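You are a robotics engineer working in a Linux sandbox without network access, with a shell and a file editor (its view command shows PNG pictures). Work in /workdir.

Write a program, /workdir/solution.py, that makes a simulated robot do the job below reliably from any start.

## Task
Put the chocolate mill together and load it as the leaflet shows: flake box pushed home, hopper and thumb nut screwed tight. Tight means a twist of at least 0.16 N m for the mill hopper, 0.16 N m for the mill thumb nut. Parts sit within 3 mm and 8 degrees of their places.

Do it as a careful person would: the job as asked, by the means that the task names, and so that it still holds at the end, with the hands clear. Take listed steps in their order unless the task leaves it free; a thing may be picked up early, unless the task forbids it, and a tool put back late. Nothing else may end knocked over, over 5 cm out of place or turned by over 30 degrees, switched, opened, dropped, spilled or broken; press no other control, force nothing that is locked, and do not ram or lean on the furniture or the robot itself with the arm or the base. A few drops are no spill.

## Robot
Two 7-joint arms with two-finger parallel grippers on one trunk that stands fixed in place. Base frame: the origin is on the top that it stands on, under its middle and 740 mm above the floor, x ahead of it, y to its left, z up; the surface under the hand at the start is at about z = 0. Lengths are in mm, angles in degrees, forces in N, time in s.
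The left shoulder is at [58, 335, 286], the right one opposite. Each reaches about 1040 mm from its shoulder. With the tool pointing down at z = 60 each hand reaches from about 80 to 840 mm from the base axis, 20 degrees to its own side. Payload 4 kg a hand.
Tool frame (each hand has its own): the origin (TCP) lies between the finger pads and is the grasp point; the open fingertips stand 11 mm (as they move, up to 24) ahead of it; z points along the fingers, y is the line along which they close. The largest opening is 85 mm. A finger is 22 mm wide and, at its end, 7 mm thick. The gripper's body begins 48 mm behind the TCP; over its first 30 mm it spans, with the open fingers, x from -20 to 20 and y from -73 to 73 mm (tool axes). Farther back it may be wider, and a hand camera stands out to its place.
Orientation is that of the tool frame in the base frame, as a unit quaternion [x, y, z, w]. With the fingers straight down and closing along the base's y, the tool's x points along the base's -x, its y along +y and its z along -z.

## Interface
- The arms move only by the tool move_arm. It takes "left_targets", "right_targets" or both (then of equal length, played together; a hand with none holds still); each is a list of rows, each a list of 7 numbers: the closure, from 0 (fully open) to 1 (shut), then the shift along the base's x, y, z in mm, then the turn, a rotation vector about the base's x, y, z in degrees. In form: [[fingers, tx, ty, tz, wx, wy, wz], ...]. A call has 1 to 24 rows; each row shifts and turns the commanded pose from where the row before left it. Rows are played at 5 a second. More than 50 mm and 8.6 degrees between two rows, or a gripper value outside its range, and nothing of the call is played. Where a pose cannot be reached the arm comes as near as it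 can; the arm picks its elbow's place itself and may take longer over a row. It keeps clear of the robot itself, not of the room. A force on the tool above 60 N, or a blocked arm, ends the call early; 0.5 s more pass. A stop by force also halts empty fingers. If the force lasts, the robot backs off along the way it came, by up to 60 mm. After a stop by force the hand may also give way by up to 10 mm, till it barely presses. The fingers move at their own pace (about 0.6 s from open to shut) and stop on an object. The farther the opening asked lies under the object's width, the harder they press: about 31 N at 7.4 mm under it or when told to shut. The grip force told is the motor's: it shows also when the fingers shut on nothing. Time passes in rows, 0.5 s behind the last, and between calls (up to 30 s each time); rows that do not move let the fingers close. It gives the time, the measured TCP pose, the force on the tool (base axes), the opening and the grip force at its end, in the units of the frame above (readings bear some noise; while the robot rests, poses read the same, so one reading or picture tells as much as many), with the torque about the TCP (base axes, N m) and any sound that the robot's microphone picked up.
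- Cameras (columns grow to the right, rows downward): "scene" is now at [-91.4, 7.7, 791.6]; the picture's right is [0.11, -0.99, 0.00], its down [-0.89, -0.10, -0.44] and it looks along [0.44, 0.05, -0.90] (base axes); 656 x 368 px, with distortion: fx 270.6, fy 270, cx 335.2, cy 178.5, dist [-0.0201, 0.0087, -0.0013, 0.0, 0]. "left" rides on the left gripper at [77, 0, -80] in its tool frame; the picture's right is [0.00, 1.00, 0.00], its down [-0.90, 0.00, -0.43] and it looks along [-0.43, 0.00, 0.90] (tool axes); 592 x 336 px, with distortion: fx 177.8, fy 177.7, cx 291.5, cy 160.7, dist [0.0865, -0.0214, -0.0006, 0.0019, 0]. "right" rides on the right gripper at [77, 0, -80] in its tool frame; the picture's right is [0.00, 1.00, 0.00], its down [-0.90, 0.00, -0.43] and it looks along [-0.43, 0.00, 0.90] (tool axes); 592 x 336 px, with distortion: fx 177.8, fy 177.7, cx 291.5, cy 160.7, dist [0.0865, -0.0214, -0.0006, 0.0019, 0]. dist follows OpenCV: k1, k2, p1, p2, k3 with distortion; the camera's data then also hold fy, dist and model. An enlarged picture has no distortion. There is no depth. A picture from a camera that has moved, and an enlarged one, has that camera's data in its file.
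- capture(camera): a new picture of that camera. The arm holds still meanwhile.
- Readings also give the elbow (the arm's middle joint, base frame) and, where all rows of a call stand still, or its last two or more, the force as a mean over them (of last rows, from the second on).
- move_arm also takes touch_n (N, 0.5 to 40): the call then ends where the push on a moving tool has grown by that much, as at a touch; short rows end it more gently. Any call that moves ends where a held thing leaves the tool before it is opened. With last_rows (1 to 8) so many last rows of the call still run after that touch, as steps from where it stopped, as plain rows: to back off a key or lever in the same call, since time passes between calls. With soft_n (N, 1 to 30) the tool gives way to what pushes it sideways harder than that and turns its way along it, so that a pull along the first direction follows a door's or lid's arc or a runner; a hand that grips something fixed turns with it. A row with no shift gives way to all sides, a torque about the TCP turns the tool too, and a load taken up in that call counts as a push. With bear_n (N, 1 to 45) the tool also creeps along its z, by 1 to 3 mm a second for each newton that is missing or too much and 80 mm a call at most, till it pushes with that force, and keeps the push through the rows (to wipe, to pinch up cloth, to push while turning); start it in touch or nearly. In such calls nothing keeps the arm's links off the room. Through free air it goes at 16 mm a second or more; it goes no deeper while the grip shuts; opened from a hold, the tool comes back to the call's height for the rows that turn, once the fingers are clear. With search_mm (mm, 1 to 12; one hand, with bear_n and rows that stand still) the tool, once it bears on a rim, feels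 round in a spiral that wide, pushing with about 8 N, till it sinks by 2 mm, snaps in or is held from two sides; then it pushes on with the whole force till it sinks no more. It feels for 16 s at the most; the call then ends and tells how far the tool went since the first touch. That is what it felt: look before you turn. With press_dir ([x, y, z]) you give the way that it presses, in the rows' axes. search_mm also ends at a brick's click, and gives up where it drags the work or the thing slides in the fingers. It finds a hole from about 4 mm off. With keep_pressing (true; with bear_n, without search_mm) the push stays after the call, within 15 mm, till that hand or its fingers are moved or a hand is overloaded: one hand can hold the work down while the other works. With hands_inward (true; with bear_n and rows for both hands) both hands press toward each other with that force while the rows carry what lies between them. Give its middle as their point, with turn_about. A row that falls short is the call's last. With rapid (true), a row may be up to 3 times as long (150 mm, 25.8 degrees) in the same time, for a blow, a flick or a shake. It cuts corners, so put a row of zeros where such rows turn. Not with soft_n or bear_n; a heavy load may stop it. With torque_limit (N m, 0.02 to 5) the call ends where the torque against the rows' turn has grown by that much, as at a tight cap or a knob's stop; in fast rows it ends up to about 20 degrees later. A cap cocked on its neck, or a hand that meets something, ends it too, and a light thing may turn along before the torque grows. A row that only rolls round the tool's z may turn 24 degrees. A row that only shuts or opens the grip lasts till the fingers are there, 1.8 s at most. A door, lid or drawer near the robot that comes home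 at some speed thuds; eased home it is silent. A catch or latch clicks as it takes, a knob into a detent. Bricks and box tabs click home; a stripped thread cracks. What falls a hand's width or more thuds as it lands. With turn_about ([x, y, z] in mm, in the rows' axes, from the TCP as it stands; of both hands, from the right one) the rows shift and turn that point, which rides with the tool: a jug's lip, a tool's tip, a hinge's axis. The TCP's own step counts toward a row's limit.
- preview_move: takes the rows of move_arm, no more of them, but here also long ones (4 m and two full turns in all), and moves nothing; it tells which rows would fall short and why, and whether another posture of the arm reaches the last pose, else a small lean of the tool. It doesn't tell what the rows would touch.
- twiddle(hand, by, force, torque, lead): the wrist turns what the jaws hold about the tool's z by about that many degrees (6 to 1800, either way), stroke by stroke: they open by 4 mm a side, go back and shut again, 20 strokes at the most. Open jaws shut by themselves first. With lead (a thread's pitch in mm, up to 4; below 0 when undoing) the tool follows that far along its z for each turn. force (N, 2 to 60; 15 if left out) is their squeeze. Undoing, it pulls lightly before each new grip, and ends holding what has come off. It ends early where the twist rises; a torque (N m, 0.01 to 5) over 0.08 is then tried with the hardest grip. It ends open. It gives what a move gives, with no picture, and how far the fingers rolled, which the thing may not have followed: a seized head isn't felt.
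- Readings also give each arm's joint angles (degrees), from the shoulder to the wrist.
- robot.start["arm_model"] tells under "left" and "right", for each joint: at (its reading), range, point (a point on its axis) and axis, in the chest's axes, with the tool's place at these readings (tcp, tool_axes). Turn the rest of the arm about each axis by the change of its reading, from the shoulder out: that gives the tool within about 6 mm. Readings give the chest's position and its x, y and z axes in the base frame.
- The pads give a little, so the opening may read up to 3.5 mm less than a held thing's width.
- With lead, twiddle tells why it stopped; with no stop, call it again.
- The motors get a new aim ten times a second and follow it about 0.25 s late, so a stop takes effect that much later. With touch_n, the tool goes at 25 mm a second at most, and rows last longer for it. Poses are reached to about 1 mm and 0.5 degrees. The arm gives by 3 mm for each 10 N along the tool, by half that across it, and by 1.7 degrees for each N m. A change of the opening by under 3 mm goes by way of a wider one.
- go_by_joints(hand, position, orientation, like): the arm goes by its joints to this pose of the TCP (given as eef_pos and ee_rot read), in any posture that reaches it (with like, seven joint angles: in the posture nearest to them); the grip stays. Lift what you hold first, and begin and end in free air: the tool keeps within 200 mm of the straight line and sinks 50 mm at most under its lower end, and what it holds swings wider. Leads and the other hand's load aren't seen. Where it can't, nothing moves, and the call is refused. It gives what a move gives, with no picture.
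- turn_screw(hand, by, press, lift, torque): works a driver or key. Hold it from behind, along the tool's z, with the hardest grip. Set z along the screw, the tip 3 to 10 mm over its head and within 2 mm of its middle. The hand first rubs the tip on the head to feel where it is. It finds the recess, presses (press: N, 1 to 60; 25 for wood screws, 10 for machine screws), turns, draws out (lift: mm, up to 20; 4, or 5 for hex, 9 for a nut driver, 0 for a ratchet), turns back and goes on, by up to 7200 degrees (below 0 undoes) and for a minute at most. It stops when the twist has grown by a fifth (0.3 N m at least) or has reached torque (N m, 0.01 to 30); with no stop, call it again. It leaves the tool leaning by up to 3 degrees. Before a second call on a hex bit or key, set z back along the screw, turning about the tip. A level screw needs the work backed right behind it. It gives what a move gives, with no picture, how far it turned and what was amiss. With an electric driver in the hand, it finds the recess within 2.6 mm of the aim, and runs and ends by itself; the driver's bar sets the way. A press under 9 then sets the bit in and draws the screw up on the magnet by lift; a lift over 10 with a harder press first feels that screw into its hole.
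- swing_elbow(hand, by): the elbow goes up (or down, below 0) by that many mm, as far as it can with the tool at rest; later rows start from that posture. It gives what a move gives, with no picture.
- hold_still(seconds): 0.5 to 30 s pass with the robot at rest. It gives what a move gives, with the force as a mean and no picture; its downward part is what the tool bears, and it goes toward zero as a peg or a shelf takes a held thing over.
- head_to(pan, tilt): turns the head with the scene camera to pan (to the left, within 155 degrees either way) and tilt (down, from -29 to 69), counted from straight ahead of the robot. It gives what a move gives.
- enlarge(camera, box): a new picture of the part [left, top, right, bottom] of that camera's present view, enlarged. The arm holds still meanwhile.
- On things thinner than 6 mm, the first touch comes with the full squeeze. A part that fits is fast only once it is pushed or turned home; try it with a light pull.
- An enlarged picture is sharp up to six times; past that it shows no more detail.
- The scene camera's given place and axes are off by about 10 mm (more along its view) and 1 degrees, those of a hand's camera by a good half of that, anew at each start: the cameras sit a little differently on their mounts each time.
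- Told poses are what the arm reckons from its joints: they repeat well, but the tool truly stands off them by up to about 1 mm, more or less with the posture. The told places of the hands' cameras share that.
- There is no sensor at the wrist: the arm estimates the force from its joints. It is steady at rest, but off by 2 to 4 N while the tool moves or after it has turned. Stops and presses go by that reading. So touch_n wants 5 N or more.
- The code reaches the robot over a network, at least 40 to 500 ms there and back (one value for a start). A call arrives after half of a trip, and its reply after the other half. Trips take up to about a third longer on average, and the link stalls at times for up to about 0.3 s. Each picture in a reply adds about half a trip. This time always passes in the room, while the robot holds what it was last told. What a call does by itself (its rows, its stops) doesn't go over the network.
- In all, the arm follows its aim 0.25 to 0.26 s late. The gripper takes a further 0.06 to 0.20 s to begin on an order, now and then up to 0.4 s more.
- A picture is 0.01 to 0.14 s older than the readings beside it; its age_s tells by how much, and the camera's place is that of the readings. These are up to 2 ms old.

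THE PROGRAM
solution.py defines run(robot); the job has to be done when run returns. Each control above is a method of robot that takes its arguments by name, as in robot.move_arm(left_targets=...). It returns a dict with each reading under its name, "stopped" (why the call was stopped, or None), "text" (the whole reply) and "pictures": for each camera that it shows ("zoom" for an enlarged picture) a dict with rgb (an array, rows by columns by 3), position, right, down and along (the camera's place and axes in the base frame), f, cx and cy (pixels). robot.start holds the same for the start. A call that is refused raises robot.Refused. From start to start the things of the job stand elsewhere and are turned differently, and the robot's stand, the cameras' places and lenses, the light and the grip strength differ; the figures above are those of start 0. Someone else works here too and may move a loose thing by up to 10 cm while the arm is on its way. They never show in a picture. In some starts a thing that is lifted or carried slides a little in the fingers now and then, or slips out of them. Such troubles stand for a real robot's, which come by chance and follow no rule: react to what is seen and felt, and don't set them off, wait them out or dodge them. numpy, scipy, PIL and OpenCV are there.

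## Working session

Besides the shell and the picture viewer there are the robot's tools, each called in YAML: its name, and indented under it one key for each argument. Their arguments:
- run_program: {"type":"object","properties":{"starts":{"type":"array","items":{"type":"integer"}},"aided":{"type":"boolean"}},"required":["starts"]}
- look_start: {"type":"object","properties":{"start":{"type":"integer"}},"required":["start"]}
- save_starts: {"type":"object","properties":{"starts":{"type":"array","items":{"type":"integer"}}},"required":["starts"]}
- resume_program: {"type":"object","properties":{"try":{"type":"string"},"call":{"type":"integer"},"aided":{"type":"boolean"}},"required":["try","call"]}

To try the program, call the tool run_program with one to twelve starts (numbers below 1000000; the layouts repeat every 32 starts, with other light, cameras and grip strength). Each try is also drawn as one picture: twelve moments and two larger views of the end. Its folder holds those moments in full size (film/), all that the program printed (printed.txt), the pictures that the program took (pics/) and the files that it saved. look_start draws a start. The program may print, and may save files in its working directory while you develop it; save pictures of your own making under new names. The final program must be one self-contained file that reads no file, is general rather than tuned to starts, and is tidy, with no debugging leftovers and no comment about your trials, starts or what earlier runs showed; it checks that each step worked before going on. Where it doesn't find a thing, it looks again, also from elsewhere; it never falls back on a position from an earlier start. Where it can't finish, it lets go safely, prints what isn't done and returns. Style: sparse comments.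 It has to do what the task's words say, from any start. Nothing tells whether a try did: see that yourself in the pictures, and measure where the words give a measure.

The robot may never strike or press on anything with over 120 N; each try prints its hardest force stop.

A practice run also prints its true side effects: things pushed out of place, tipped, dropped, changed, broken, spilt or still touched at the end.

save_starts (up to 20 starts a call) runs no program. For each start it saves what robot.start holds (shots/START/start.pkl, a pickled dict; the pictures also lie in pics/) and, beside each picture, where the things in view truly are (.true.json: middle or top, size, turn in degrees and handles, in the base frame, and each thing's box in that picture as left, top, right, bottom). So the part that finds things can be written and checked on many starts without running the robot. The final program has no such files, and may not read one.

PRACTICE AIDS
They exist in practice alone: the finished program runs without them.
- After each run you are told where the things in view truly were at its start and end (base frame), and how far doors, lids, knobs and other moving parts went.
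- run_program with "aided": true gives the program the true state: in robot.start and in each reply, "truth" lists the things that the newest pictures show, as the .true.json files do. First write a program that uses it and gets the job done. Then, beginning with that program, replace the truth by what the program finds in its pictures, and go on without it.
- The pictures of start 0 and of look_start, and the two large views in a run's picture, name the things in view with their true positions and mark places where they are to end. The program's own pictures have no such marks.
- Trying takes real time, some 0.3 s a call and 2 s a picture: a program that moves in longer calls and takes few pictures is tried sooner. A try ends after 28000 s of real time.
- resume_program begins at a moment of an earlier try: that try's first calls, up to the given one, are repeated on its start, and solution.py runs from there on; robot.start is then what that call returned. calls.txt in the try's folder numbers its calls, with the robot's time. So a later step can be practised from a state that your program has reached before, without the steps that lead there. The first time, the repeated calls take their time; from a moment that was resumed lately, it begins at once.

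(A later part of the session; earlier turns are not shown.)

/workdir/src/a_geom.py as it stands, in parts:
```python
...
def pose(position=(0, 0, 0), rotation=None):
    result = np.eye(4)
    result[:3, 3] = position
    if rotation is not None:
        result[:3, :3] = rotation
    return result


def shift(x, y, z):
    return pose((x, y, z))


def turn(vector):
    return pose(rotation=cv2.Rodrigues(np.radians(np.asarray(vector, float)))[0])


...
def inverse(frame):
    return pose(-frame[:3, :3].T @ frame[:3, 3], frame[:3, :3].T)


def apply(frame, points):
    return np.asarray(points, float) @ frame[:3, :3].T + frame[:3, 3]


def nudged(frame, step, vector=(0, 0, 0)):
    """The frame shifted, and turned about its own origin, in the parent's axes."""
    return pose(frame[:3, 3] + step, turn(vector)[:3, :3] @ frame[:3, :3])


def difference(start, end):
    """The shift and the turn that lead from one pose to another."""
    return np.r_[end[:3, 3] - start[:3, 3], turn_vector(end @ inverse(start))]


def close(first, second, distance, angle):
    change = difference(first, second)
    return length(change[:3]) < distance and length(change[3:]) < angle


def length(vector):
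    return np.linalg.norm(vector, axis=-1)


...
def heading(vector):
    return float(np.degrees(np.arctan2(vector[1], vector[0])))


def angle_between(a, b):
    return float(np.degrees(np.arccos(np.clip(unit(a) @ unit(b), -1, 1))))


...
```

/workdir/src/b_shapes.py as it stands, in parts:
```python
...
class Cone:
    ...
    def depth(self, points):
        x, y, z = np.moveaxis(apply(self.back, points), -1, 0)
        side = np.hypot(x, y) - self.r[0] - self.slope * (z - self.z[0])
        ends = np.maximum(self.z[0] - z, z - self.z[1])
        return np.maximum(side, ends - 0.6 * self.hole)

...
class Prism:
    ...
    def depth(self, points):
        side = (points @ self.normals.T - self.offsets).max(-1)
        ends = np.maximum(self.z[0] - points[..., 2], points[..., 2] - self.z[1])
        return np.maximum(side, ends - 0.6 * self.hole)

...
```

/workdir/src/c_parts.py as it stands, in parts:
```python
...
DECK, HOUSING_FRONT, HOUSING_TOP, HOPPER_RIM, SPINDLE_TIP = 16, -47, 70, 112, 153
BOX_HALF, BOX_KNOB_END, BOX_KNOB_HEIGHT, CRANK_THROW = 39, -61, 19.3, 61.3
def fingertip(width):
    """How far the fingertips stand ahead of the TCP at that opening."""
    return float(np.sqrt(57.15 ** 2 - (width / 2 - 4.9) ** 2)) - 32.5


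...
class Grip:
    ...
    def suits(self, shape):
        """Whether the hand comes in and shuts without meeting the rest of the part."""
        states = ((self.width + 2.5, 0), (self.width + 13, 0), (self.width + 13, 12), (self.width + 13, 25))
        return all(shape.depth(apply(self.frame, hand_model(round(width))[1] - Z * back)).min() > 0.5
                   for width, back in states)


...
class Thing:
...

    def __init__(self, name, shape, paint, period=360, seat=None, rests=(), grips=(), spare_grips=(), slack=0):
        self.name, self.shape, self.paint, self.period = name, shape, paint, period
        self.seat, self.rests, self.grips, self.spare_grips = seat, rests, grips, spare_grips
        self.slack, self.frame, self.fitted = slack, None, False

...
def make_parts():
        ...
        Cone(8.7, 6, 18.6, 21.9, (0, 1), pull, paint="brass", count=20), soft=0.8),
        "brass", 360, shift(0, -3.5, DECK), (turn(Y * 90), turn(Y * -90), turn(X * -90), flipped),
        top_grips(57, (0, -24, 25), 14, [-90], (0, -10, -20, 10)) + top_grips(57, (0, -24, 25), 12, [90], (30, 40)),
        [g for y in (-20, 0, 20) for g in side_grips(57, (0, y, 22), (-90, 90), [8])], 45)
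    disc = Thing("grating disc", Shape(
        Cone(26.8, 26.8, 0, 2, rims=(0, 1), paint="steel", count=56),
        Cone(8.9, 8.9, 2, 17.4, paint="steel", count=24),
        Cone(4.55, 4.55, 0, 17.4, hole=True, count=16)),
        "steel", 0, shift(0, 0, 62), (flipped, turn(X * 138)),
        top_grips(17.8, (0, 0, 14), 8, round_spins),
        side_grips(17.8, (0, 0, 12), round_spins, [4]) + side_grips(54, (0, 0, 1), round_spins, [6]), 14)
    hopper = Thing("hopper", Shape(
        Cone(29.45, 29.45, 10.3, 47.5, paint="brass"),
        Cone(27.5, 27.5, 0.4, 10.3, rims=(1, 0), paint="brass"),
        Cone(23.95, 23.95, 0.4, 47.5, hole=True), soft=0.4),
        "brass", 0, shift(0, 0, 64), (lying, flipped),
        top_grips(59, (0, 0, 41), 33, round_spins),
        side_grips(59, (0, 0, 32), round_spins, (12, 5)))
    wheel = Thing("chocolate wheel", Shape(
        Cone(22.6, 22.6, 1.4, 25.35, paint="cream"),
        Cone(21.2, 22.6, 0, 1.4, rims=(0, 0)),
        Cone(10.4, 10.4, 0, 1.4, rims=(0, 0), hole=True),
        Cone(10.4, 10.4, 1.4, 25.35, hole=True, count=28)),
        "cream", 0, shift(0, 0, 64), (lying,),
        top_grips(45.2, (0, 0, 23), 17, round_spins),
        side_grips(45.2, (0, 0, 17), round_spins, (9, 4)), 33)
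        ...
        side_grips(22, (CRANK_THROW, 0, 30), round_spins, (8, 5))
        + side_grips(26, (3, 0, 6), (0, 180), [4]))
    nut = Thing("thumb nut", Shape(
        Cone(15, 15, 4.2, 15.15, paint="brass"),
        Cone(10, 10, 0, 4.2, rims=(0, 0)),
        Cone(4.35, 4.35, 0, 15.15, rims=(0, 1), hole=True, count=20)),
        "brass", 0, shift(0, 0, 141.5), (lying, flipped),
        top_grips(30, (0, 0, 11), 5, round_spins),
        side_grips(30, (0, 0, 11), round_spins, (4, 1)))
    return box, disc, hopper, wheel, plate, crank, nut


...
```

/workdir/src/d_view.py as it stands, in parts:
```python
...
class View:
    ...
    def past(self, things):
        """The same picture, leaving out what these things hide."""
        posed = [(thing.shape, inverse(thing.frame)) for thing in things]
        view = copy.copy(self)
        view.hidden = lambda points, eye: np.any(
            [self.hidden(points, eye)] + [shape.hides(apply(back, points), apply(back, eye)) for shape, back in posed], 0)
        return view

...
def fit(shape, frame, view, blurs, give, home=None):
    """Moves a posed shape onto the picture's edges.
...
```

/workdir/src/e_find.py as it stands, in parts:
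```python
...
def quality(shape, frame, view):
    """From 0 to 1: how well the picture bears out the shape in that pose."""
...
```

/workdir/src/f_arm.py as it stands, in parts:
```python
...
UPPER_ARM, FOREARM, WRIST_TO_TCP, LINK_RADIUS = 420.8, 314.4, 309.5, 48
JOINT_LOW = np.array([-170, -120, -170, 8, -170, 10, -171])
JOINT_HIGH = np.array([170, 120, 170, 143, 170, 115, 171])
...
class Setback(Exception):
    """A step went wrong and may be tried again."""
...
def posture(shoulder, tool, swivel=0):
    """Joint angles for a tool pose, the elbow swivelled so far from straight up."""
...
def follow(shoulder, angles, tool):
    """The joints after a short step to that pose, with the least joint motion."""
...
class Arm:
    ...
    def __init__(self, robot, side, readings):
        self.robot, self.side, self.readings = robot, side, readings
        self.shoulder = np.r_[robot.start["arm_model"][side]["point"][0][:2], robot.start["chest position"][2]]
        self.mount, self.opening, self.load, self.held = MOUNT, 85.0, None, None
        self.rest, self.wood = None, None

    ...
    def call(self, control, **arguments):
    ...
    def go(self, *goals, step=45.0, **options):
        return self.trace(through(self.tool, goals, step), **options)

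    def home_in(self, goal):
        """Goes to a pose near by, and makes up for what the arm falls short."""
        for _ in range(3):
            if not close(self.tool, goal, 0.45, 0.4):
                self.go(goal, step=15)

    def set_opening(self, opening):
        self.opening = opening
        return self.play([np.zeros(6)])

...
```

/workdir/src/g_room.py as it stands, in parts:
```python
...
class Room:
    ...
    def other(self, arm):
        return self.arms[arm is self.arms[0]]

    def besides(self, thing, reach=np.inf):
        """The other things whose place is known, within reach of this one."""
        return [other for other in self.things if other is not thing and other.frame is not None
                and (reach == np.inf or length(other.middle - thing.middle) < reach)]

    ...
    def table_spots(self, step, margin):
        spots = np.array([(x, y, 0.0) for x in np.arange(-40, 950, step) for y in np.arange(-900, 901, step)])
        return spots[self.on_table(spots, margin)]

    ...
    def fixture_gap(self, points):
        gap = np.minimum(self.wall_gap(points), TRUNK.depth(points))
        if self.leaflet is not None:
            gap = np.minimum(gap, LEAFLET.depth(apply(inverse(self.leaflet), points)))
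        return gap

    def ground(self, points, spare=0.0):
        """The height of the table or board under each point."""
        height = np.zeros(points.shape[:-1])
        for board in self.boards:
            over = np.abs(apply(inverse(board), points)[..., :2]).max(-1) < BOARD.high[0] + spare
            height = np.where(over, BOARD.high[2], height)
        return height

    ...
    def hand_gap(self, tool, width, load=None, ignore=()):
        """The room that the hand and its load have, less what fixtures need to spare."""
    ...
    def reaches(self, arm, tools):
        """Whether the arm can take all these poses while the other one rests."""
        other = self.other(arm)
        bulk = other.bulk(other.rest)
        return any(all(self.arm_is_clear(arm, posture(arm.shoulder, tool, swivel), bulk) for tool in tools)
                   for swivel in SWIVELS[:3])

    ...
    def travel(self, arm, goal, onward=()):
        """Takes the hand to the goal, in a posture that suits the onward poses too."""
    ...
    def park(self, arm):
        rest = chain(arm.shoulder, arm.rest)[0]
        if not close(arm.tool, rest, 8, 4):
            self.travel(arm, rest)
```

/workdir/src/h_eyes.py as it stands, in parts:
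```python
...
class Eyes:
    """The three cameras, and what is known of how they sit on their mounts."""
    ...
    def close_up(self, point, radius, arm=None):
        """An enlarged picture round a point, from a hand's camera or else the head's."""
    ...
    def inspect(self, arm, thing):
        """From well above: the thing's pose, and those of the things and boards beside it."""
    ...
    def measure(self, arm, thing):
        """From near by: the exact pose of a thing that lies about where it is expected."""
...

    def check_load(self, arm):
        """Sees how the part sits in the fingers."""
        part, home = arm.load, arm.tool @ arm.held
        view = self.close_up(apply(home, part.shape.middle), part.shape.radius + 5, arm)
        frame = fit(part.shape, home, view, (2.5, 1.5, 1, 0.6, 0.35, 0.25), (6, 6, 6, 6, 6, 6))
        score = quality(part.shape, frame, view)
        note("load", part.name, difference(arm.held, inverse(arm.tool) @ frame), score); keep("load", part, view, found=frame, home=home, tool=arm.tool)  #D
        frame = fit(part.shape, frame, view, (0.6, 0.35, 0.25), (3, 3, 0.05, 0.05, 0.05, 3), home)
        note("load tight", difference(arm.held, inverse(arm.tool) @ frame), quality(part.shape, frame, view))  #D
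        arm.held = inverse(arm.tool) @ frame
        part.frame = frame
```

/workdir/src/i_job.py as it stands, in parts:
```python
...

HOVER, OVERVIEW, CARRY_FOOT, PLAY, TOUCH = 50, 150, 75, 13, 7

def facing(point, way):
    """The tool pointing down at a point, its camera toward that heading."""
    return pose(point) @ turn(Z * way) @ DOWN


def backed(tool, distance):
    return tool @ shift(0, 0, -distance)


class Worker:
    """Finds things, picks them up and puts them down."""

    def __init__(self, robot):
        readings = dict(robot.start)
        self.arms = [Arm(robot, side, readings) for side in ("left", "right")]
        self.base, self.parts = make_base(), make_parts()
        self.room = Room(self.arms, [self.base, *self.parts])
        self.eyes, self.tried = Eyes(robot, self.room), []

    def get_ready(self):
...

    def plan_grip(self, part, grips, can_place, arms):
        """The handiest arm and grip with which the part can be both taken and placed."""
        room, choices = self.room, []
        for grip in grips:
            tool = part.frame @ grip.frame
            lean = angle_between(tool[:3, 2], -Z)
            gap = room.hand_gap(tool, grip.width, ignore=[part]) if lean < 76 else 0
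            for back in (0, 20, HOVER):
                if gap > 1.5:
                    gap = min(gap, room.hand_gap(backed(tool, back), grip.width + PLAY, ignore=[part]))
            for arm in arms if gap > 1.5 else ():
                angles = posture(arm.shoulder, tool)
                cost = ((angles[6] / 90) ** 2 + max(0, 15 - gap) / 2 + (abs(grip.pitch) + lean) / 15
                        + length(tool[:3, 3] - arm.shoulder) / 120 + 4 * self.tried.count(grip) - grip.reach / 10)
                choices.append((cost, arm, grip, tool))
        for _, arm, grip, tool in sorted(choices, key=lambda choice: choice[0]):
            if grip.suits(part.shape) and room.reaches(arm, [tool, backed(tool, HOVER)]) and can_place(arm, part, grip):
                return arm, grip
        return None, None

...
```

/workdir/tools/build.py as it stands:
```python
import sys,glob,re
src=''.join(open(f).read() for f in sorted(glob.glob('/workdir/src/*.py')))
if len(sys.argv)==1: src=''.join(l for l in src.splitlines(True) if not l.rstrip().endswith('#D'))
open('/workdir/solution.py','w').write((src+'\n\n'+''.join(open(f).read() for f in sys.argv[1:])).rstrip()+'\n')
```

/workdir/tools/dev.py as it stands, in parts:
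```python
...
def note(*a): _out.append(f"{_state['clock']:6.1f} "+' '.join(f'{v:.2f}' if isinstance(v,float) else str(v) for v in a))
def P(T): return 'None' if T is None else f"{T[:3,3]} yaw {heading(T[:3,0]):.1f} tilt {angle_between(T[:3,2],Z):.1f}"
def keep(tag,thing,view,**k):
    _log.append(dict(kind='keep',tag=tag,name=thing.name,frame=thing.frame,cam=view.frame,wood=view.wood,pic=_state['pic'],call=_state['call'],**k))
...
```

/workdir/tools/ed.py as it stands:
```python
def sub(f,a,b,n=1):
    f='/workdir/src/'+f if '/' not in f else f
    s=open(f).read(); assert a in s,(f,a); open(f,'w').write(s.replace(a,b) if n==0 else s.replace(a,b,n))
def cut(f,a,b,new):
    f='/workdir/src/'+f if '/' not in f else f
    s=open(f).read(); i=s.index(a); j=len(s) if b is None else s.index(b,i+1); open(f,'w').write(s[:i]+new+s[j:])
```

View /workdir/start0/pics/000_scene.png

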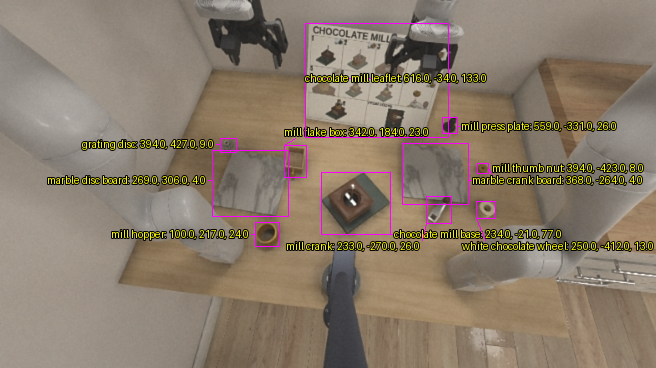

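```bash
cd /workdir && cat > tmp/e.py <<'EOF'
exec(open('/workdir/tools/ed.py').read())
cut('i_job.py','    def plan_grip(',None,'''    def plan_grip(self, part, grips, placing, arms):
        """The handiest arm and grip with which the part can be both taken and placed."""
        room, choices = self.room, []
        for grip in grips:
            tool = part.frame @ grip.frame
            gap = room.hand_gap(tool, grip.width, ignore=[part]) if lean(tool) < STEEPEST else 0
            for back in (0, 20, HOVER):
                if gap > 1.5:
                    gap = min(gap, room.hand_gap(backed(tool, back), grip.width + PLAY, ignore=[part]))
            for arm in arms if gap > 1.5 else ():
                cost = (awkwardness(arm, tool) + max(0, 15 - gap) / 2 + abs(grip.pitch) / 15 - grip.reach / 10
                        + 4 * self.failed.count(grip) + 2 * self.failed.count(arm))
                choices.append((cost, arm, grip, tool))
        for _, arm, grip, tool in sorted(choices, key=lambda choice: choice[0]):
            if (room.reaches(arm, [tool, backed(tool, HOVER)]) and grip.suits(part.shape)
                    and placing(arm, part, inverse(grip.frame), grip.width)):
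                return arm, grip
        return None, None

    def plan_placing(self, arm, part, held, width, ways):
        """Of these ways for the part, the handiest that the arm can follow and let go at its end."""
        room, grip = self.room, inverse(held)
        for way in sorted(ways, key=lambda way: awkwardness(arm, way[-1] @ grip)):
            tools = [frame @ grip for frame in way]
            away = backed(tools[-1], HOVER)
            states = [(tools[-1], width + RELEASE), (away, width + RELEASE)] + [(tool, width) for tool in tools]
            if (lean(away) < STEEPEST and room.reaches(arm, [*tools, away])
                    and all(room.hand_gap(*state, ignore=[part]) > 0.5 for state in states)):
                return way
        return None

    def look_over(self, arm, part, tool):
        """Inspects the part from above, with the hand turned about as in that pose."""
        room = self.room
        tools = (nudged(pose(part.middle, tool[:3, :3]), 0, Z * roll) @ shift(aside, 0, -back)
                 for roll in (0, -45, 45, -90, 90) for back in (OVERVIEW, 100, 220) for aside in (0, -50, -100))
        tool = next((tool for tool in tools if room.hand_gap(tool, 85) > 12 and room.reaches(arm, [tool])), None)
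        if tool is not None:
            arm.opening = 85
            room.travel(arm, tool)
            self.eyes.inspect(arm, part)

    def take(self, part, grips, placing):
        """Picks the part up so that it can be placed; gives the arm, or None if no grip allows both."""
        room = self.room
        arm, grip = self.plan_grip(part, grips, placing, self.arms)
        if not arm:
            return None
        self.using = [arm]
        room.park(room.other(arm))
        self.look_over(arm, part, part.frame @ grip.frame)
        for _ in range(4):
            grip = self.plan_grip(part, grips, placing, [arm])[1]
            if not grip:
                break
            tool, self.using = part.frame @ grip.frame, [arm, grip]
            note("GRIP", part.name, arm.side, grip.width, grip.pitch, grip.reach, P(tool))  #D
            arm.opening = min(85, grip.width + 40)
            room.travel(arm, backed(tool, HOVER), [tool])
            self.eyes.measure(arm, part)
            if close(tool, part.frame @ grip.frame, 3, 4):
                self.grasp(arm, part, grip)
                return arm
        raise Setback(f"the {part.name} lies otherwise than it seemed")

    def grasp(self, arm, part, grip):
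        tool, arm.opening = part.frame @ grip.frame, grip.width + PLAY
        arm.go(backed(tool, HOVER - 12), step=5)
        if arm.feel(tool) > 2.5:
            raise Setback(f"the fingers met something at the {part.name}")
        arm.home_in(tool)
        arm.set_opening(0)
        if not -5 < arm.width - grip.width < 2.5:
            raise Setback(f"the fingers missed the {part.name}")
        arm.load, arm.held, arm.load_width = part, inverse(arm.tool) @ part.frame, arm.width
        on_spindle = length(apply(inverse(self.base.frame), part.frame[:3, 3])[:2]) < 30
        rise = (ABOVE_SPINDLE if on_spindle else CARRY_FOOT) - apply(part.frame, part.shape.skin)[:, 2].min()
        lifts = (nudged(tool, Z * max(rise, 25) * share) for share in (1, 0.7, 0.4))
        arm.go(next((lift for lift in lifts if self.room.reaches(arm, [lift])), backed(tool, HOVER)), step=15)
        self.eyes.check_load(arm)

    def let_go(self, arm):
        arm.load = None
        arm.set_opening(min(85, arm.width + RELEASE + 2))
        arm.go(backed(arm.tool, HOVER), step=15)

    def free_spots(self, part):
        """A few flat spots with room round them, well within reach and near the part."""
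        room, radius = self.room, part.shape.radius
        spots = room.table_spots(20, 110)
        ring = np.array([apply(turn(Z * way), X * (radius + 10)) for way in range(0, 360, 20)])
        heights = room.ground(spots[:, None] + ring)
        spots = (spots + Z * heights[:, :1])[np.ptp(heights, axis=1) == 0]
        gap = np.min([thing.shape.depth(apply(inverse(thing.frame), spots + Z * 5)) for thing in room.besides(part)]
                     + [room.fixture_gap(spots) - 30], 0) - radius
        spans = np.array([length(spots[:, :2] - arm.shoulder[:2]) for arm in self.arms])
        cost = (np.maximum(70 - gap, 0) / 10 + np.maximum(330 - spans.min(0), 0) / 30
                + np.maximum(spans.max(0) - 600, 0) / 60 + length(spots - part.middle) / 150)
        chosen = []
        for spot in spots[gap > 15][np.argsort(cost[gap > 15])]:
            if len(chosen) < 4 and all(length(spot - other) > 90 for other in chosen):
                chosen.append(spot)
        return chosen

    def setting_down(self, part, rest):
        """A placing that leaves the part turned like rest on a free spot."""
        centred = rest @ pose(-part.shape.middle)
        standing = pose(-Z * apply(centred, part.shape.skin)[:, 2].min()) @ centred
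        spots = self.free_spots(part)

        def placing(arm, _, held, width):
            for spot in spots if lean(standing @ inverse(held)) < STEEPEST else ():
                frames = [pose(spot) @ turn(Z * spin) @ standing for spin in range(0, 360, 30)]
                way = self.plan_placing(arm, part, held, width, [[nudged(f, Z * CARRY_FOOT), f] for f in frames])
                if way:
                    return way
            return None
        return placing

    def put_down(self, arm, placing):
        part = arm.load
        way = placing(arm, part, arm.held, arm.width)
        if not way:
            raise Setback(f"there is no room for the {part.name}")
        self.room.travel(arm, way[0] @ inverse(arm.held), [way[-1] @ inverse(arm.held)])
        self.eyes.check_load(arm)
        arm.feel(nudged(way[-1], Z * 10) @ inverse(arm.held))
        arm.feel(nudged(way[-1], Z * -1) @ inverse(arm.held), step=2)
        self.let_go(arm)

    def rearrange(self, part):
        """Stands the part upright where it is easier to take; if it is upside down, by way of its side."""
        for rest in (np.eye(4), *part.rests[:1]):
            placing = self.setting_down(part, rest)
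            arm = self.take(part, part.spare_grips, placing)
            if arm:
                return self.put_down(arm, placing)
        part.frame = None
        raise Setback(f"no hand can get at the {part.name}")


# ---------------------------------------------------------------- the job

TIGHT = 0.25


class Fitter(Worker):
    """Fits each part to the base."""

    def mounting(self, arm, part, held, width):
        """The placing that brings a part to its seat."""
        if part is self.parts[0]:
            steps = [shift(0, -90, DECK + 45), shift(0, -90, DECK + 1), shift(0, -part.slack, 1) @ part.seat]
        else:
            steps = [shift(0, 0, ABOVE_SPINDLE), shift(0, 0, part.slack) @ part.seat]
        ways = [[self.base.frame @ step @ turn(Z * spin) for step in steps] for spin in range(0, 360, part.period or 15)]
        return self.plan_placing(arm, part, held, width, ways)

    def line_up(self, arm):
        """Holds the part before its seat, as the hand's camera sees both; gives the tool's poses from there on."""
        part, base = arm.load, self.base
        for _ in range(4):
            way = self.mounting(arm, part, arm.held, arm.width)
            if not way:
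                break
            steps, tools = [inverse(base.frame) @ frame for frame in way], [frame @ inverse(arm.held) for frame in way]
            self.room.travel(arm, tools[0], tools[1:])
            self.eyes.check_load(arm)
            self.eyes.measure_base(arm, base)
            tools = [base.frame @ step @ inverse(arm.held) for step in steps]
            note("LINE UP", part.name, difference(arm.tool, tools[0]))  #D
            if close(arm.tool, tools[0], 4, 4):
                return tools
        raise Setback(f"the {part.name} can't be lined up")

    def height_of(self, part):
        """How far the part is above its seat."""
        return (inverse(self.base.frame @ part.seat) @ part.frame)[2, 3]

    def thread_on(self, arm):
        """Lowers the part over the spindle, till it touches or the hand can't follow."""
        part = arm.load
        above, end = self.line_up(arm)
        arm.home_in(nudged(above, Z * -7))
        arm.feel(nudged(end, Z * (0 if part.slack else -2)), step=3)
        note("LOWERED", part.name, self.height_of(part) - part.slack)  #D
        if self.height_of(part) > part.slack + part.thread + 2.5:
            raise Setback(f"the {part.name} caught on its way down")

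    def screw_tight(self, arm):
        part, arm.load = arm.load, None
        for _ in range(4):
            reply = arm.call("twiddle", hand=arm.side, by=1080, force=25, torque=TIGHT, lead=part.lead)
            arm.opening = arm.width
            if "torque asked" in reply["text"]:
                return
        raise Setback(f"the {part.name} does not get tight")

    def slide_in(self, arm):
        _, before, inside = self.line_up(arm)
        if arm.feel(before) > 3:
            raise Setback("the flake box met something above the deck")
        arm.home_in(before)
        if arm.feel(inside, step=3) > 10:
            arm.go(before, step=10)
            raise Setback("the flake box caught on the housing")

    def plan_push(self, box):
        """An arm, and its poses above, before and at the end of a push on the knob with shut fingers."""
        room, base, choices = self.room, self.base, []
        knob = (0, BOX_KNOB_END, BOX_KNOB_HEIGHT)
        before, end = apply(inverse(base.frame) @ box.frame, knob) - Y * 20, apply(box.seat, knob) - Y * 7
        for way, forward, sideways in itertools.product(range(0, 360, 90), (0, 15, -15, 30), (0, 20, -20, 40, -40)):
            hand = turn(Y * sideways) @ turn(X * forward) @ backed(facing((0, 0, 0), way), fingertip(0) - 7)
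            tools = [base.frame @ pose(point) @ hand for point in (before + Z * 45, before, end)]
            gap = min(room.hand_gap(tool, 0, ignore=[box] * (tool is tools[-1])) for tool in tools)
            choices += [(awkwardness(arm, tools[1]) + max(0, 8 - gap) / 2 + 2 * self.failed.count(arm)
                         + 2 * (arm not in self.using), arm, tools) for arm in self.arms if gap > 1.5]
        for _, arm, tools in sorted(choices, key=lambda choice: choice[0]):
            if room.reaches(arm, tools):
                return arm, tools
        raise Setback("no hand can get at the flake box's knob")

    def push_home(self, box):
        arm, (above, before, end) = self.plan_push(box)
        self.room.park(self.room.other(arm))
        arm.opening = 0
        self.room.travel(arm, above, [before, end])
        if arm.feel(before) < 3:
            arm.feel(nudged(end, self.base.frame[:3, 1] * -12))
            arm.feel(nudged(end, self.base.frame[:3, 1] * 2), step=1.5)
            arm.go(nudged(arm.tool, self.base.frame[:3, 1] * -12), step=10)
        arm.go(nudged(arm.tool, Z * 45), step=15)
        return arm

    def fit_part(self, arm, part):
        if part is self.parts[0]:
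            self.slide_in(arm)
            self.let_go(arm)
            arm = self.push_home(part)
        else:
            self.thread_on(arm)
            if part.thread:
                self.screw_tight(arm)
            self.let_go(arm)
        self.check_seat(arm, part)

    def check_seat(self, arm, part):
        base = self.base
        arm.go(nudged(arm.tool, Z * max(0, SPINDLE_TIP + 45 - arm.tool[2, 3])), step=20)
        arm.set_opening(85)
        spin = heading((inverse(base.frame) @ part.frame)[:3, 0])
        part.frame = base.frame @ part.seat @ turn(Z * spin)
        self.eyes.measure_base(arm, base)
        part.frame = seat = base.frame @ part.seat @ turn(Z * spin)
        view = self.eyes.close_up(part.middle, part.shape.radius + 8, arm).past(self.room.besides(part, 150))
        part.frame = fit(part.shape, seat, view, (2.5, 1.5, 1, 0.6, 0.35), (3, 3, 5, 2, 2, 8))
        note("SEAT", part.name, difference(np.eye(4), inverse(seat) @ part.frame), quality(part.shape, part.frame, view)); keep("seat", part, view, seat=seat)  #D
        part.fitted = True

    def install(self, part):
        self.failed = []
        for _ in range(3):
            arm = self.take(part, part.grips, self.mounting)
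            if arm:
                return self.fit_part(arm, part)
            self.rearrange(part)


def run(robot):
    fitter = Fitter(robot)
    fitter.get_ready()
    for part in fitter.parts:
        fitter.install(part)
    for arm in fitter.arms:
        fitter.room.park(arm)
''')
sub('i_job.py','HOVER, OVERVIEW, CARRY_FOOT, PLAY, TOUCH = 50, 150, 75, 13, 7','HOVER, OVERVIEW, CARRY_FOOT, ABOVE_SPINDLE = 50, 150, 75, SPINDLE_TIP + 12\nPLAY, RELEASE, STEEPEST = 13, 8, 76')
sub('i_job.py','class Worker:','''def lean(tool):
    return angle_between(tool[:3, 2], -Z)


def awkwardness(arm, tool):
    return (posture(arm.shoulder, tool)[6] / 90) ** 2 + lean(tool) / 15 + length(tool[:3, 3] - arm.shoulder) / 120


class Worker:''')
sub('i_job.py','self.eyes, self.tried = Eyes(robot, self.room), []','self.eyes, self.using, self.failed = Eyes(robot, self.room), [], []')
sub('f_arm.py','    def home_in(','''    def feel(self, goal, step=5.0):
        """Goes slowly and stops at a touch; gives the mm still to go."""
        self.go(goal, step=step, touch_n=TOUCH)
        return length(goal[:3, 3] - self.tool[:3, 3])

    def home_in(''')
sub('f_arm.py','JOINT_LOW =','TOUCH = 7\nJOINT_LOW =')
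sub('f_arm.py','        self.rest, self.wood = None, None','        self.load_width, self.rest, self.wood = None, None, None')
sub('c_parts.py','spare_grips=(), slack=0):','spare_grips=(),\n                 slack=0, thread=0, lead=0):')
sub('c_parts.py','self.slack, self.frame, self.fitted = slack, None, False','self.slack, self.thread, self.lead = slack, thread, lead\n        self.frame, self.fitted = None, False')
sub('c_parts.py','round_spins, (12, 5)))','round_spins, (12, 5)), thread=6, lead=2.5)')
sub('c_parts.py','round_spins, (4, 1)))','round_spins, (4, 1)), thread=8, lead=2)')
sub('c_parts.py','''        "steel", 0, shift(0, 0, 62), (flipped, turn(X * 138)),''','''        "steel", 0, shift(0, 0, 62), (turn(X * 138), flipped),''')
cut('h_eyes.py','    def check_load(',None,'''    def measure_base(self, arm, base):
        """The base's pose as this camera sees it, past all that is on it or in the hand."""
        view = self.close_up(apply(base.frame, (0, -15, 55)), 105, arm).past(self.room.besides(base, 220))
        frame = fit(base.shape, base.frame, view, (3, 2, 1.2, 0.7, 0.4), (8, 8, 1.5, 0.2, 0.2, 4),
                    shift(*base.frame[:2, 3], 0) @ turn(Z * heading(base.frame[:3, 0])))
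        score = quality(base.shape, frame, view)
        note("base", P(frame), difference(base.frame, frame), score); keep("base", base, view, found=frame)  #D
        base.frame = frame

    def check_load(self, arm):
        """Sees how the part sits in the fingers."""
        part, home = arm.load, arm.tool @ arm.held
        view = self.close_up(apply(home, part.shape.middle), part.shape.radius + 5, arm)
        frame = fit(part.shape, home, view, (2.5, 1.5, 1, 0.6, 0.35, 0.25), (6, 6, 6, 6, 6, 6))
        score = quality(part.shape, frame, view)
        note("load", part.name, difference(arm.held, inverse(arm.tool) @ frame), score); keep("load", part, view, found=frame, home=home, tool=arm.tool)  #D
        frame = fit(part.shape, frame, view, (0.6, 0.35, 0.25), (3, 3, 0.3, 0.3, 0.3, 3), home)
        note("load tight", difference(arm.held, inverse(arm.tool) @ frame), quality(part.shape, frame, view))  #D
        arm.held = inverse(arm.tool) @ frame
        part.frame = frame


''')
EOF
python3 tmp/e.py && python3 tools/build.py tools/dev.py && python3 -c "import solution"
```

```text
(no output)
```

run_program:
  starts: [8,12]
  aided: true

```text
start 8: the program ran to its end; ended at 148 s after 90 calls; force stops 0; side effects: mill disc is still touched; picture: runs/008_start8/film.png
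truly, at the start (base frame, mm): chocolate mill base middle [246.0, -129.0, 77.0], turned 152.0 degrees; mill flake box middle [406.0, -110.0, 18.0], turned -1.0 degrees; grating disc middle [201.0, 167.0, 9.0], turned 68.0 degrees; white chocolate wheel middle [297.0, -385.0, 21.0], turned -12.0 degrees; mill press plate middle [539.0, -435.0, 26.0], turned -114.0 degrees; mill crank middle [439.0, -460.0, 30.0], turned -100.0 degrees; mill hopper middle [455.0, 347.0, 24.0], turned -71.0 degrees; mill thumb nut middle [230.0, -308.0, 8.0], turned 49.0 degrees; chocolate mill leaflet middle [627.0, -116.0, 133.0], turned -92.0 degrees; marble crank board middle [379.0, -376.0, 4.0], turned -86.0 degrees; marble disc board middle [368.0, 171.0, 4.0], turned -90.0 degrees
truly, at the end (base frame, mm): chocolate mill base middle [246.0, -129.0, 77.0], turned 152.0 degrees; mill flake box middle [243.0, -137.0, 34.0], turned 152.0 degrees; grating disc middle [237.0, -147.0, 162.0], turned 38.0 degrees; white chocolate wheel middle [297.0, -385.0, 21.0], turned -12.0 degrees; mill press plate middle [539.0, -435.0, 26.0], turned -114.0 degrees; mill crank middle [439.0, -460.0, 30.0], turned -100.0 degrees; mill hopper middle [455.0, 347.0, 24.0], turned -71.0 degrees; mill thumb nut middle [230.0, -308.0, 8.0], turned 49.0 degrees; marble crank board middle [379.0, -376.0, 4.0], turned -86.0 degrees; marble disc board middle [368.0, 171.0, 4.0], turned -90.0 degrees; chocolate mill leaflet middle [627.0, -116.0, 133.0], turned -92.0 degrees
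Traceback (most recent call last):
  File "solution.py", line 1656, in run
    try: _run(Rec(robot))
         ~~~~^^^^^^^^^^^^
  File "solution.py", line 1624, in run
    fitter.install(part)
    ~~~~~~~~~~~~~~^^^^^^
  File "solution.py", line 1616, in install
    return self.fit_part(arm, part)
           ~~~~~~~~~~~~~^^^^^^^^^^^
  File "solution.py", line 1592, in fit_part
    self.thread_on(arm)
    ~~~~~~~~~~~~~~^^^^^
  File "solution.py", line 1538, in thread_on
    raise Setback(f"the {part.name} caught on its way down")
<run_path>.Setback: the grating disc caught on its way down

real 199 cpu 17 began 22:22:26

start 12: the program ran to its end; ended at 374 s after 215 calls; force stops 0; side effects: mill crank is still touched; picture: runs/008_start12/film.png
truly, at the start (base frame, mm): chocolate mill base middle [344.0, 207.0, 77.0], turned -3.0 degrees; mill flake box middle [346.0, 449.0, 26.0], turned 60.0 degrees; grating disc middle [191.0, 124.0, 9.0], turned 78.0 degrees; white chocolate wheel middle [149.0, 18.0, 13.0], turned 161.0 degrees; mill press plate middle [218.0, -195.0, 34.0], turned -116.0 degrees; mill crank middle [378.0, -218.0, 30.0], turned 122.0 degrees; mill hopper middle [274.0, 601.0, 24.0], turned 55.0 degrees; mill thumb nut middle [291.0, -126.0, 16.0], turned -8.0 degrees; chocolate mill leaflet middle [562.0, 108.0, 133.0], turned -90.0 degrees; marble crank board middle [309.0, -150.0, 4.0], turned -112.0 degrees; marble disc board middle [256.0, 437.0, 4.0], turned -77.0 degrees
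truly, at the end (base frame, mm): chocolate mill base middle [344.0, 207.0, 77.0], turned -3.0 degrees; mill flake box middle [351.0, 445.0, 26.0], turned 61.0 degrees; grating disc middle [345.0, 230.0, 71.0], turned 60.0 degrees; white chocolate wheel middle [345.0, 229.0, 77.0], turned 165.0 degrees; mill press plate middle [345.0, 229.0, 116.0], turned -3.0 degrees; mill crank middle [374.0, 228.0, 161.0], turned -3.0 degrees; mill hopper middle [345.0, 230.0, 88.0], turned -4.0 degrees; mill thumb nut middle [291.0, -126.0, 16.0], turned -8.0 degrees; chocolate mill leaflet middle [562.0, 108.0, 133.0], turned -90.0 degrees; marble disc board middle [256.0, 437.0, 4.0], turned -77.0 degrees; marble crank board middle [309.0, -150.0, 4.0], turned -112.0 degrees
truly, parts that move: kettle lid turns from 0 (shut) to 82 (open) degrees: -0 at the start, -0 to -0 on the way, -0 at the end
Traceback (most recent call last):
  File "solution.py", line 1656, in run
    try: _run(Rec(robot))
         ~~~~^^^^^^^^^^^^
  File "solution.py", line 1624, in run
    fitter.install(part)
    ~~~~~~~~~~~~~~^^^^^^
  File "solution.py", line 1616, in install
    return self.fit_part(arm, part)
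           ~~~~~~~~~~~~~^^^^^^^^^^^
  File "solution.py", line 1592, in fit_part
    self.thread_on(arm)
    ~~~~~~~~~~~~~~^^^^^
  File "solution.py", line 1538, in thread_on
    raise Setback(f"the {part.name} caught on its way down")
<run_path>.Setback: the crank caught on its way down

real 454 cpu 26 began 22:22:26
```

```bash
cd /workdir && grep -v '   #' runs/008_start8/out.txt | sed -n '/GRIP/,$p' | cut -c1-170; grep '   #' runs/008_start8/out.txt | tail -7 | cut -c1-230;  echo; grep -v '   #' runs/008_start12/out.txt | cut -c1-170
```

```text
  71.3 GRIP flake box left 57 0 11.00 [ 407.73 -122.21   33.76] yaw -90.8 tilt 179.7
  73.8 measure flake box [407.96 -98.09   0.  ] yaw -1.0 tilt 0.0 [-0.15  0.28 -0.1   0.25  0.08 -0.18] 0.72
  84.5 load flake box [-0.6  -0.05 -0.01  0.06 -1.14  0.23] 0.63
  84.5 load tight [ 0.12 -0.04  0.05  0.   -0.2   0.18] 0.61
  90.2 load flake box [-0.1   0.2  -0.69 -0.04 -0.62 -0.15] 0.69
  90.2 load tight [ 0.    0.26 -0.13  0.   -0.1  -0.23] 0.68
  90.2 base [ 236.21 -149.5    -0.22] yaw 151.7 tilt 0.0 [ 0.48 -1.44 -0.22 -0.01  0.   -0.19] 0.03
  90.2 LINE UP flake box [ 0.45 -1.63  0.22 -0.19  0.02 -0.78]
 118.8 base [ 236.73 -148.91   -0.37] yaw 151.7 tilt 0.1 [ 0.53  0.59 -0.15  0.01 -0.12 -0.02] 0.74
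 118.8 SEAT flake box [-1.09  0.19  0.18  0.34  0.24 -0.06] 0.20
 129.3 pin grating disc [200.07 167.35  -0.5 ] yaw 0.0 tilt 0.7 0.82
 129.3 GRIP grating disc right 17.80 0 6.00 [200.06 166.96  32.01] yaw 75.0 tilt 179.3
 131.0 measure grating disc [200.44 167.42  -0.  ] yaw 0.0 tilt 0.0 [ 0.37  0.07  0.5  -0.69  0.01 -0.  ] 0.81
 140.1 load grating disc [-0.15 -0.02 -0.76  0.03  0.36  0.  ] 0.72
 140.1 load tight [-0.65  0.02 -0.07 -0.01  0.02 -0.01] 0.71
 143.1 load grating disc [ 0.19  0.11 -0.25 -0.41  0.23  0.  ] 0.72
 143.1 load tight [ 0.02  0.05 -0.02 -0.02  0.02  0.03] 0.72
 143.1 base [ 236.45 -147.62    0.48] yaw 151.6 tilt 0.1 [-0.28  1.29  0.84 -0.05  0.08 -0.09] 0.83
 143.1 LINE UP grating disc [ 0.63  1.44  0.08 -0.65  0.22 -0.18]
 147.9 LOWERED grating disc 75.42
 147.9 Traceback (most recent call last):
  File "solution.py", line 1656, in run
    try: _run(Rec(robot))
         ~~~~^^^^^^^^^^^^
  File "solution.py", line 1624, in run
    fitter.install(part)
    ~~~~~~~~~~~~~~^^^^^^
  File "solution.py", line 1616, in install
    return self.fit_part(arm, part)
           ~~~~~~~~~~~~~^^^^^^^^^^^
  File "solution.py", line 1592, in fit_part
    self.thread_on(arm)
    ~~~~~~~~~~~~~~^^^^^
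  File "solution.py", line 1538, in thread_on
    raise Setback(f"the {part.name} caught on its way down")
<run_path>.Setback: the grating disc caught on its way down

 138.5    # 81 move r 1  [200.3, 167.1, 32.9] F [0.2, 1.5, 0.1] Mz 0.06 w 17.90 22.90 J [66, 48, -14, 91, 15, 43, -12] 
 140.1    # 82 move r 5  [200.7, 167.7, 106.7] F [0.7, 1.3, -2.0] Mz -0.18 w 17.90 22.70 J [64, 41, -16, 87, 13, 53, -10] 
 143.1    # 84 move r 10  [235.8, -148.6, 198.2] F [0.2, 1.0, -0.7] Mz 0.12 w 17.90 22.90 J [35, 1, -10, 128, 0, 50, 2] 
 144.6    # 87 move r 1  [237.2, -147.0, 190.3] F [0.0, 0.7, -0.3] Mz 0.10 w 17.90 22.80 J [35, 3, -11, 128, 1, 49, 0] 
 145.4    # 88 move r 1  [235.5, -147.6, 191.4] F [0.0, 1.0, -0.8] Mz 0.05 w 17.90 22.30 J [35, 2, -11, 128, 0, 49, 0] 
 146.2    # 89 move r 1  [237.1, -146.6, 191.6] F [-0.4, 1.1, -1.7] Mz 0.04 w 17.90 23.20 J [35, 3, -11, 128, 0, 49, 1] 
 147.9    # 90 move r 24 {'touch_n': 7} [236.8, -147.3, 184.7] F [1.4, -0.6, 0.5] Mz -0.18 w 17.60 22.90 J [35, 3, -11, 129, 1, 48, 0] ['stopped in row 5 (right hand): the force on the tool changed by as much as was asked; the com

  13.2 walls [430, 735, 695] [array([ 314.53, -150.98]), array([263.41, 431.84])]
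  13.2 leads base [(0.69, [333.0, 155.0]), (0.07, [214.0, -185.0]), (0.06, [9.0, 41.0]), (0.06, [12.0, -44.0])]
  13.2 pin base [357.88 227.64 -15.12] yaw -3.3 tilt 0.2 0.77
  20.0 calib left [336.04 228.29  -2.48] yaw -2.4 tilt 0.4 0.84 0.84
  23.4 calib left [342.33 236.52  -2.35] yaw -2.5 tilt 0.2 0.78 0.78
  28.7 calib left [343.69 220.53  -1.96] yaw -2.6 tilt 0.4 0.79 0.79
  28.7 mount left [ 6.43 -3.69 -2.31 -0.11  0.21  0.14] [344.44 228.75   0.  ] yaw -2.7 tilt 0.0 0.14
  37.2 calib right [351.6  222.84  -6.77] yaw -2.8 tilt 0.4 0.87 0.87
  40.5 calib right [338.37 220.72  -7.05] yaw -2.9 tilt 0.9 0.76 0.75
  46.6 calib right [352.27 234.69  -5.99] yaw -2.9 tilt 0.5 0.76 0.76
  46.6 mount right [ 1.65 -7.42 -6.24  0.27  0.15  0.44] [344.52 229.     0.  ] yaw -3.3 tilt 0.0 0.46
  52.0 align head [ 13.72  -1.26 -16.19  -0.13   0.17   0.15] 0.73
  52.0 leads flake box [(0.75, [386.0, 431.0]), (0.14, [284.0, -128.0])]
  52.0 pin flake box [333.78 451.97  13.06] yaw 59.7 tilt 4.2 0.72
  52.0 leads crank [(0.73, [360.0, -197.0])]
  52.0 pin crank [ 390.76 -248.52    6.41] yaw 121.3 tilt 0.4 0.78
  52.0 leads hopper [(0.13, [284.0, -127.0])]
  52.0 pin hopper [ 290.43 -145.76   10.31] yaw -0.8 tilt 12.7 0.13
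  52.0 leads press plate [(0.68, [207.0, -194.0]), (0.67, [207.0, -194.0]), (0.19, [-35.0, 31.0]), (0.19, [-7.0, -33.0]), (0.13, [2.0, 1.0])]
  52.0 pin press plate [ 212.68 -197.7     9.19] yaw 66.0 tilt 0.5 0.79
  52.0 leads grating disc [(0.78, [182.0, 122.0]), (0.78, [181.0, 121.0]), (0.35, [278.0, 372.0]), (0.29, [286.0, 419.0]), (0.28, [234.0, 352.0])]
  52.0 pin grating disc [186.64 123.44   2.6 ] yaw -0.0 tilt 0.7 0.84
  52.0 leads chocolate wheel [(0.94, [156.0, 28.0]), (0.93, [137.0, 9.0]), (0.17, [157.0, 98.0]), (0.16, [447.0, 273.0]), (0.15, [264.0, 226.0])]
  52.0 pin chocolate wheel [144.26  16.55   1.76] yaw -0.0 tilt 0.5 0.93
  52.0 leads thumb nut [(0.89, [289.0, -130.0]), (0.27, [392.0, 436.0])]
  52.0 pin thumb nut [ 289.13 -129.79    3.63] yaw -0.0 tilt 0.6 0.90
  52.0 leads hopper [(0.87, [249.0, 606.0]), (0.87, [297.0, 595.0])]
  52.0 pin hopper [275.09 598.72   2.25] yaw -0.0 tilt 0.1 0.89
  64.4 pin flake box [337.03 454.04   7.6 ] yaw 60.2 tilt 1.0 0.81
  64.4 GRIP flake box left 57 0 11.00 [357.82 441.55  40.96] yaw -29.8 tilt 179.0
  67.0 measure flake box [336.3  453.21   8.  ] yaw 60.6 tilt 0.0 [-0.73 -0.83  0.4  -0.96  0.06  0.45] 0.75
  77.0 load flake box [ 2.47  0.71 -2.18 -2.88  1.36  0.41] 0.06
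  77.0 load tight [ 0.21 -0.16 -0.01  0.01 -0.    0.29] 0.06
  81.2 load flake box [ 3.82  0.39 -2.21  0.44  4.01 -1.01] 0.05
  81.2 load tight [-1.55  0.28 -0.01  0.    0.02  0.11] 0.04
  81.2 base [343.12 230.4   -0.78] yaw -2.4 tilt 0.0 [-1.39  1.4  -0.78  0.03 -0.01  0.9 ] 0.24
  81.2 LINE UP flake box [ 1.06 -0.38 -0.78  0.08 -0.08  0.99]
 106.0 base [343.49 230.01  -0.57] yaw -2.6 tilt 0.1 [ 0.37 -0.4   0.21 -0.07  0.04 -0.22] 0.84
 106.0 SEAT flake box [-0.47 -2.56 -1.32 -0.51  0.21  0.43] 0.04
 115.7 pin grating disc [191.46 123.12  -1.2 ] yaw 0.0 tilt 0.0 0.85
 115.7 GRIP grating disc right 17.80 0 6.00 [191.48 123.1   31.31] yaw 75.0 tilt 180.0
 117.7 measure grating disc [190.45 123.87  -0.  ] yaw -0.0 tilt 0.0 [-1.02  0.74  1.2  -0.04 -0.02 -0.  ] 0.82
 126.4 load grating disc [ 0.12 -0.18 -0.63  0.15  0.05 -0.  ] 0.72
 126.4 load tight [-0.35 -0.12 -0.04  0.   -0.   -0.  ] 0.69
 129.4 load grating disc [-0.23  0.03  0.16  0.25  0.16  0.  ] 0.65
 129.4 load tight [-0.15  0.03  0.03  0.    0.02 -0.  ] 0.66
 129.4 base [344.81 229.43   0.02] yaw -3.4 tilt 0.1 [ 1.31 -0.58  0.58 -0.01 -0.04 -0.74] 0.80
 129.4 LINE UP grating disc [ 0.27 -0.94  0.61 -0.04  0.14 -0.98]
 139.6 LOWERED grating disc 0.19
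 145.0 base [344.46 229.48   0.12] yaw -3.4 tilt 0.0 [-0.35  0.05  0.1   0.09 -0.    0.01] 0.73
 145.0 SEAT grating disc [ 0.3  -0.05 -0.49 -0.09 -0.03 -0.01] 0.72
 153.1 pin hopper [274.92 600.52   0.13] yaw -0.0 tilt 0.3 0.70
 153.1 GRIP hopper left 59 0 8.00 [274.91 600.78  52.22] yaw 45.0 tilt 179.7
 155.1 measure hopper [274.66 600.49  -0.4 ] yaw -0.0 tilt 0.0 [-0.26 -0.03 -0.53  0.28  0.01 -0.  ] 0.68
 162.9 load hopper [ 0.12  0.1  -0.82  0.2  -0.61  0.  ] 0.84
 162.9 load tight [-0.03  0.19 -0.26  0.03 -0.25  0.  ] 0.79
 166.7 load hopper [ 0.22 -0.07 -0.59  0.12 -0.4   0.  ] 0.83
 166.7 load tight [ 0.08 -0.   -0.21  0.01 -0.18  0.13] 0.79
 166.7 base [343.59 228.2   -0.33] yaw -2.8 tilt 0.1 [-0.87 -1.28 -0.45 -0.07  0.14  0.61] 0.72
 166.7 LINE UP hopper [-0.73 -1.22  0.09  0.3  -0.14  0.68]
 177.8 LOWERED hopper 5.41
 243.2 base [343.83 228.29   0.13] yaw -2.6 tilt 0.1 [ 0.24  0.09  0.46 -0.04 -0.15  0.2 ] 0.81
 243.2 SEAT hopper [-0.34  0.29  0.39  0.17  0.05  0.  ] 0.45
 247.9 pin chocolate wheel [148.58  17.78   0.23] yaw 0.0 tilt 0.2 0.94
 247.9 GRIP chocolate wheel left 45.20 0 6.00 [148.5   17.66  39.07] yaw -15.0 tilt 179.8
 249.8 measure chocolate wheel [148.75  17.66   0.  ] yaw 0.0 tilt 0.0 [ 0.17 -0.12 -0.23 -0.18  0.11  0.  ] 0.93
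 259.9 load chocolate wheel [ 0.46  0.52 -0.91  0.13 -1.41 -0.01] 0.82
 259.9 load tight [0.3  0.53 0.02 0.01 0.01 0.01] 0.80
 263.3 load chocolate wheel [ 0.21 -0.01 -0.89 -0.12 -1.56 -0.01] 0.78
 263.3 load tight [ 0.1   0.   -0.   -0.01 -0.01 -0.  ] 0.76
 263.3 base [344.33 228.85  -0.54] yaw -2.7 tilt 0.1 [ 0.5   0.56 -0.67  0.04  0.17 -0.14] 0.76
 263.3 LINE UP chocolate wheel [ 0.98 -0.48 -0.52 -0.25  0.19 -0.14]
 271.4 LOWERED chocolate wheel -0.29
 276.5 base [343.95 228.47  -0.11] yaw -2.8 tilt 0.1 [-0.38 -0.38  0.43 -0.08 -0.04 -0.15] 0.80
 276.5 SEAT chocolate wheel [-0.14 -0.16 -0.13 -0.04  0.31 -0.  ] 0.30
 280.6 pin press plate [ 218.23 -193.96    7.27] yaw 64.3 tilt 0.4 0.87
 280.6 GRIP press plate left 14.40 0 5.50 [ 218.03 -194.37   72.37] yaw -115.7 tilt 179.6
 282.6 measure press plate [ 217.43 -194.34    7.8 ] yaw 64.2 tilt 0.0 [-0.8  -0.39  0.53 -0.36  0.17 -0.15] 0.84
 291.9 load press plate [ 0.44  0.79 -0.12 -0.31  0.05  0.08] 0.83
 291.9 load tight [ 0.36  0.74 -0.01 -0.1   0.03  0.04] 0.83
 296.9 load press plate [ 0.17 -0.   -0.04 -0.2   0.26  0.4 ] 0.83
 296.9 load tight [ 0.08 -0.04 -0.03 -0.07  0.07  0.08] 0.83
 296.9 base [344.17 228.54   0.11] yaw -2.7 tilt 0.2 [0.22 0.07 0.22 0.04 0.04 0.15] 0.75
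 296.9 LINE UP press plate [ 0.66  0.06 -0.13 -0.08  0.1   0.38]
 305.7 LOWERED press plate -0.06
 310.7 base [344.33 228.53  -0.26] yaw -2.8 tilt 0.1 [ 0.16 -0.01 -0.37  0.03 -0.05 -0.14] 0.80
 310.7 SEAT press plate [-0.62  0.41  0.67  0.1   0.19  0.64] 0.72
 320.4 pin crank [ 393.21 -243.65    8.14] yaw 121.5 tilt 0.3 0.77
 320.4 GRIP crank right 22 0 8 [ 361.02 -191.54   54.52] yaw 31.5 tilt 179.7
 324.1 measure crank [ 393.42 -244.12    7.8 ] yaw 121.6 tilt 0.0 [ 0.21 -0.47 -0.34 -0.19  0.21  0.13] 0.78
 333.4 load crank [-0.05  0.34 -0.87  0.31 -0.1   0.33] 0.52
 333.4 load tight [-0.47  0.69 -0.16 -0.01  0.04  0.03] 0.51
 335.6 load crank [ 0.39 -0.32 -0.7   0.31 -0.01  0.4 ] 0.46
 335.6 load tight [ 0.04 -0.02 -0.12  0.    0.03  0.06] 0.46
 346.9 pin crank [ 455.84 -284.43    0.59] yaw 119.8 tilt 0.7 0.88
 346.9 GRIP crank right 26 0 4.50 [ 454.63 -281.67   27.16] yaw -60.2 tilt 179.3
 349.5 measure crank [ 455.55 -283.88   -0.2 ] yaw 119.7 tilt 0.0 [-0.29  0.55 -0.79  0.34 -0.61 -0.01] 0.85
 359.6 load crank [-0.14  0.38 -0.64  0.11 -0.64  0.25] 0.58
 359.6 load tight [-0.47  0.4  -0.06  0.   -0.09  0.23] 0.53
 369.2 load crank [ 0.72 -0.38 -0.84  0.73  2.71  0.15] 0.73
 369.2 load tight [-0.27 -0.31  0.02  0.01  0.11  0.2 ] 0.58
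 369.2 base [344.67 228.95  -0.32] yaw -3.2 tilt 0.2 [ 0.34  0.42 -0.06 -0.05 -0.23 -0.33] 0.66
 369.2 LINE UP crank [-0.62  0.88 -0.16  0.16 -0.53 -0.01]
 374.3 LOWERED crank 11.66
 374.3 Traceback (most recent call last):
  File "solution.py", line 1656, in run
    try: _run(Rec(robot))
         ~~~~^^^^^^^^^^^^
  File "solution.py", line 1624, in run
    fitter.install(part)
    ~~~~~~~~~~~~~~^^^^^^
  File "solution.py", line 1616, in install
    return self.fit_part(arm, part)
           ~~~~~~~~~~~~~^^^^^^^^^^^
  File "solution.py", line 1592, in fit_part
    self.thread_on(arm)
    ~~~~~~~~~~~~~~^^^^^
  File "solution.py", line 1538, in thread_on
    raise Setback(f"the {part.name} caught on its way down")
<run_path>.Setback: the crank caught on its way down
```

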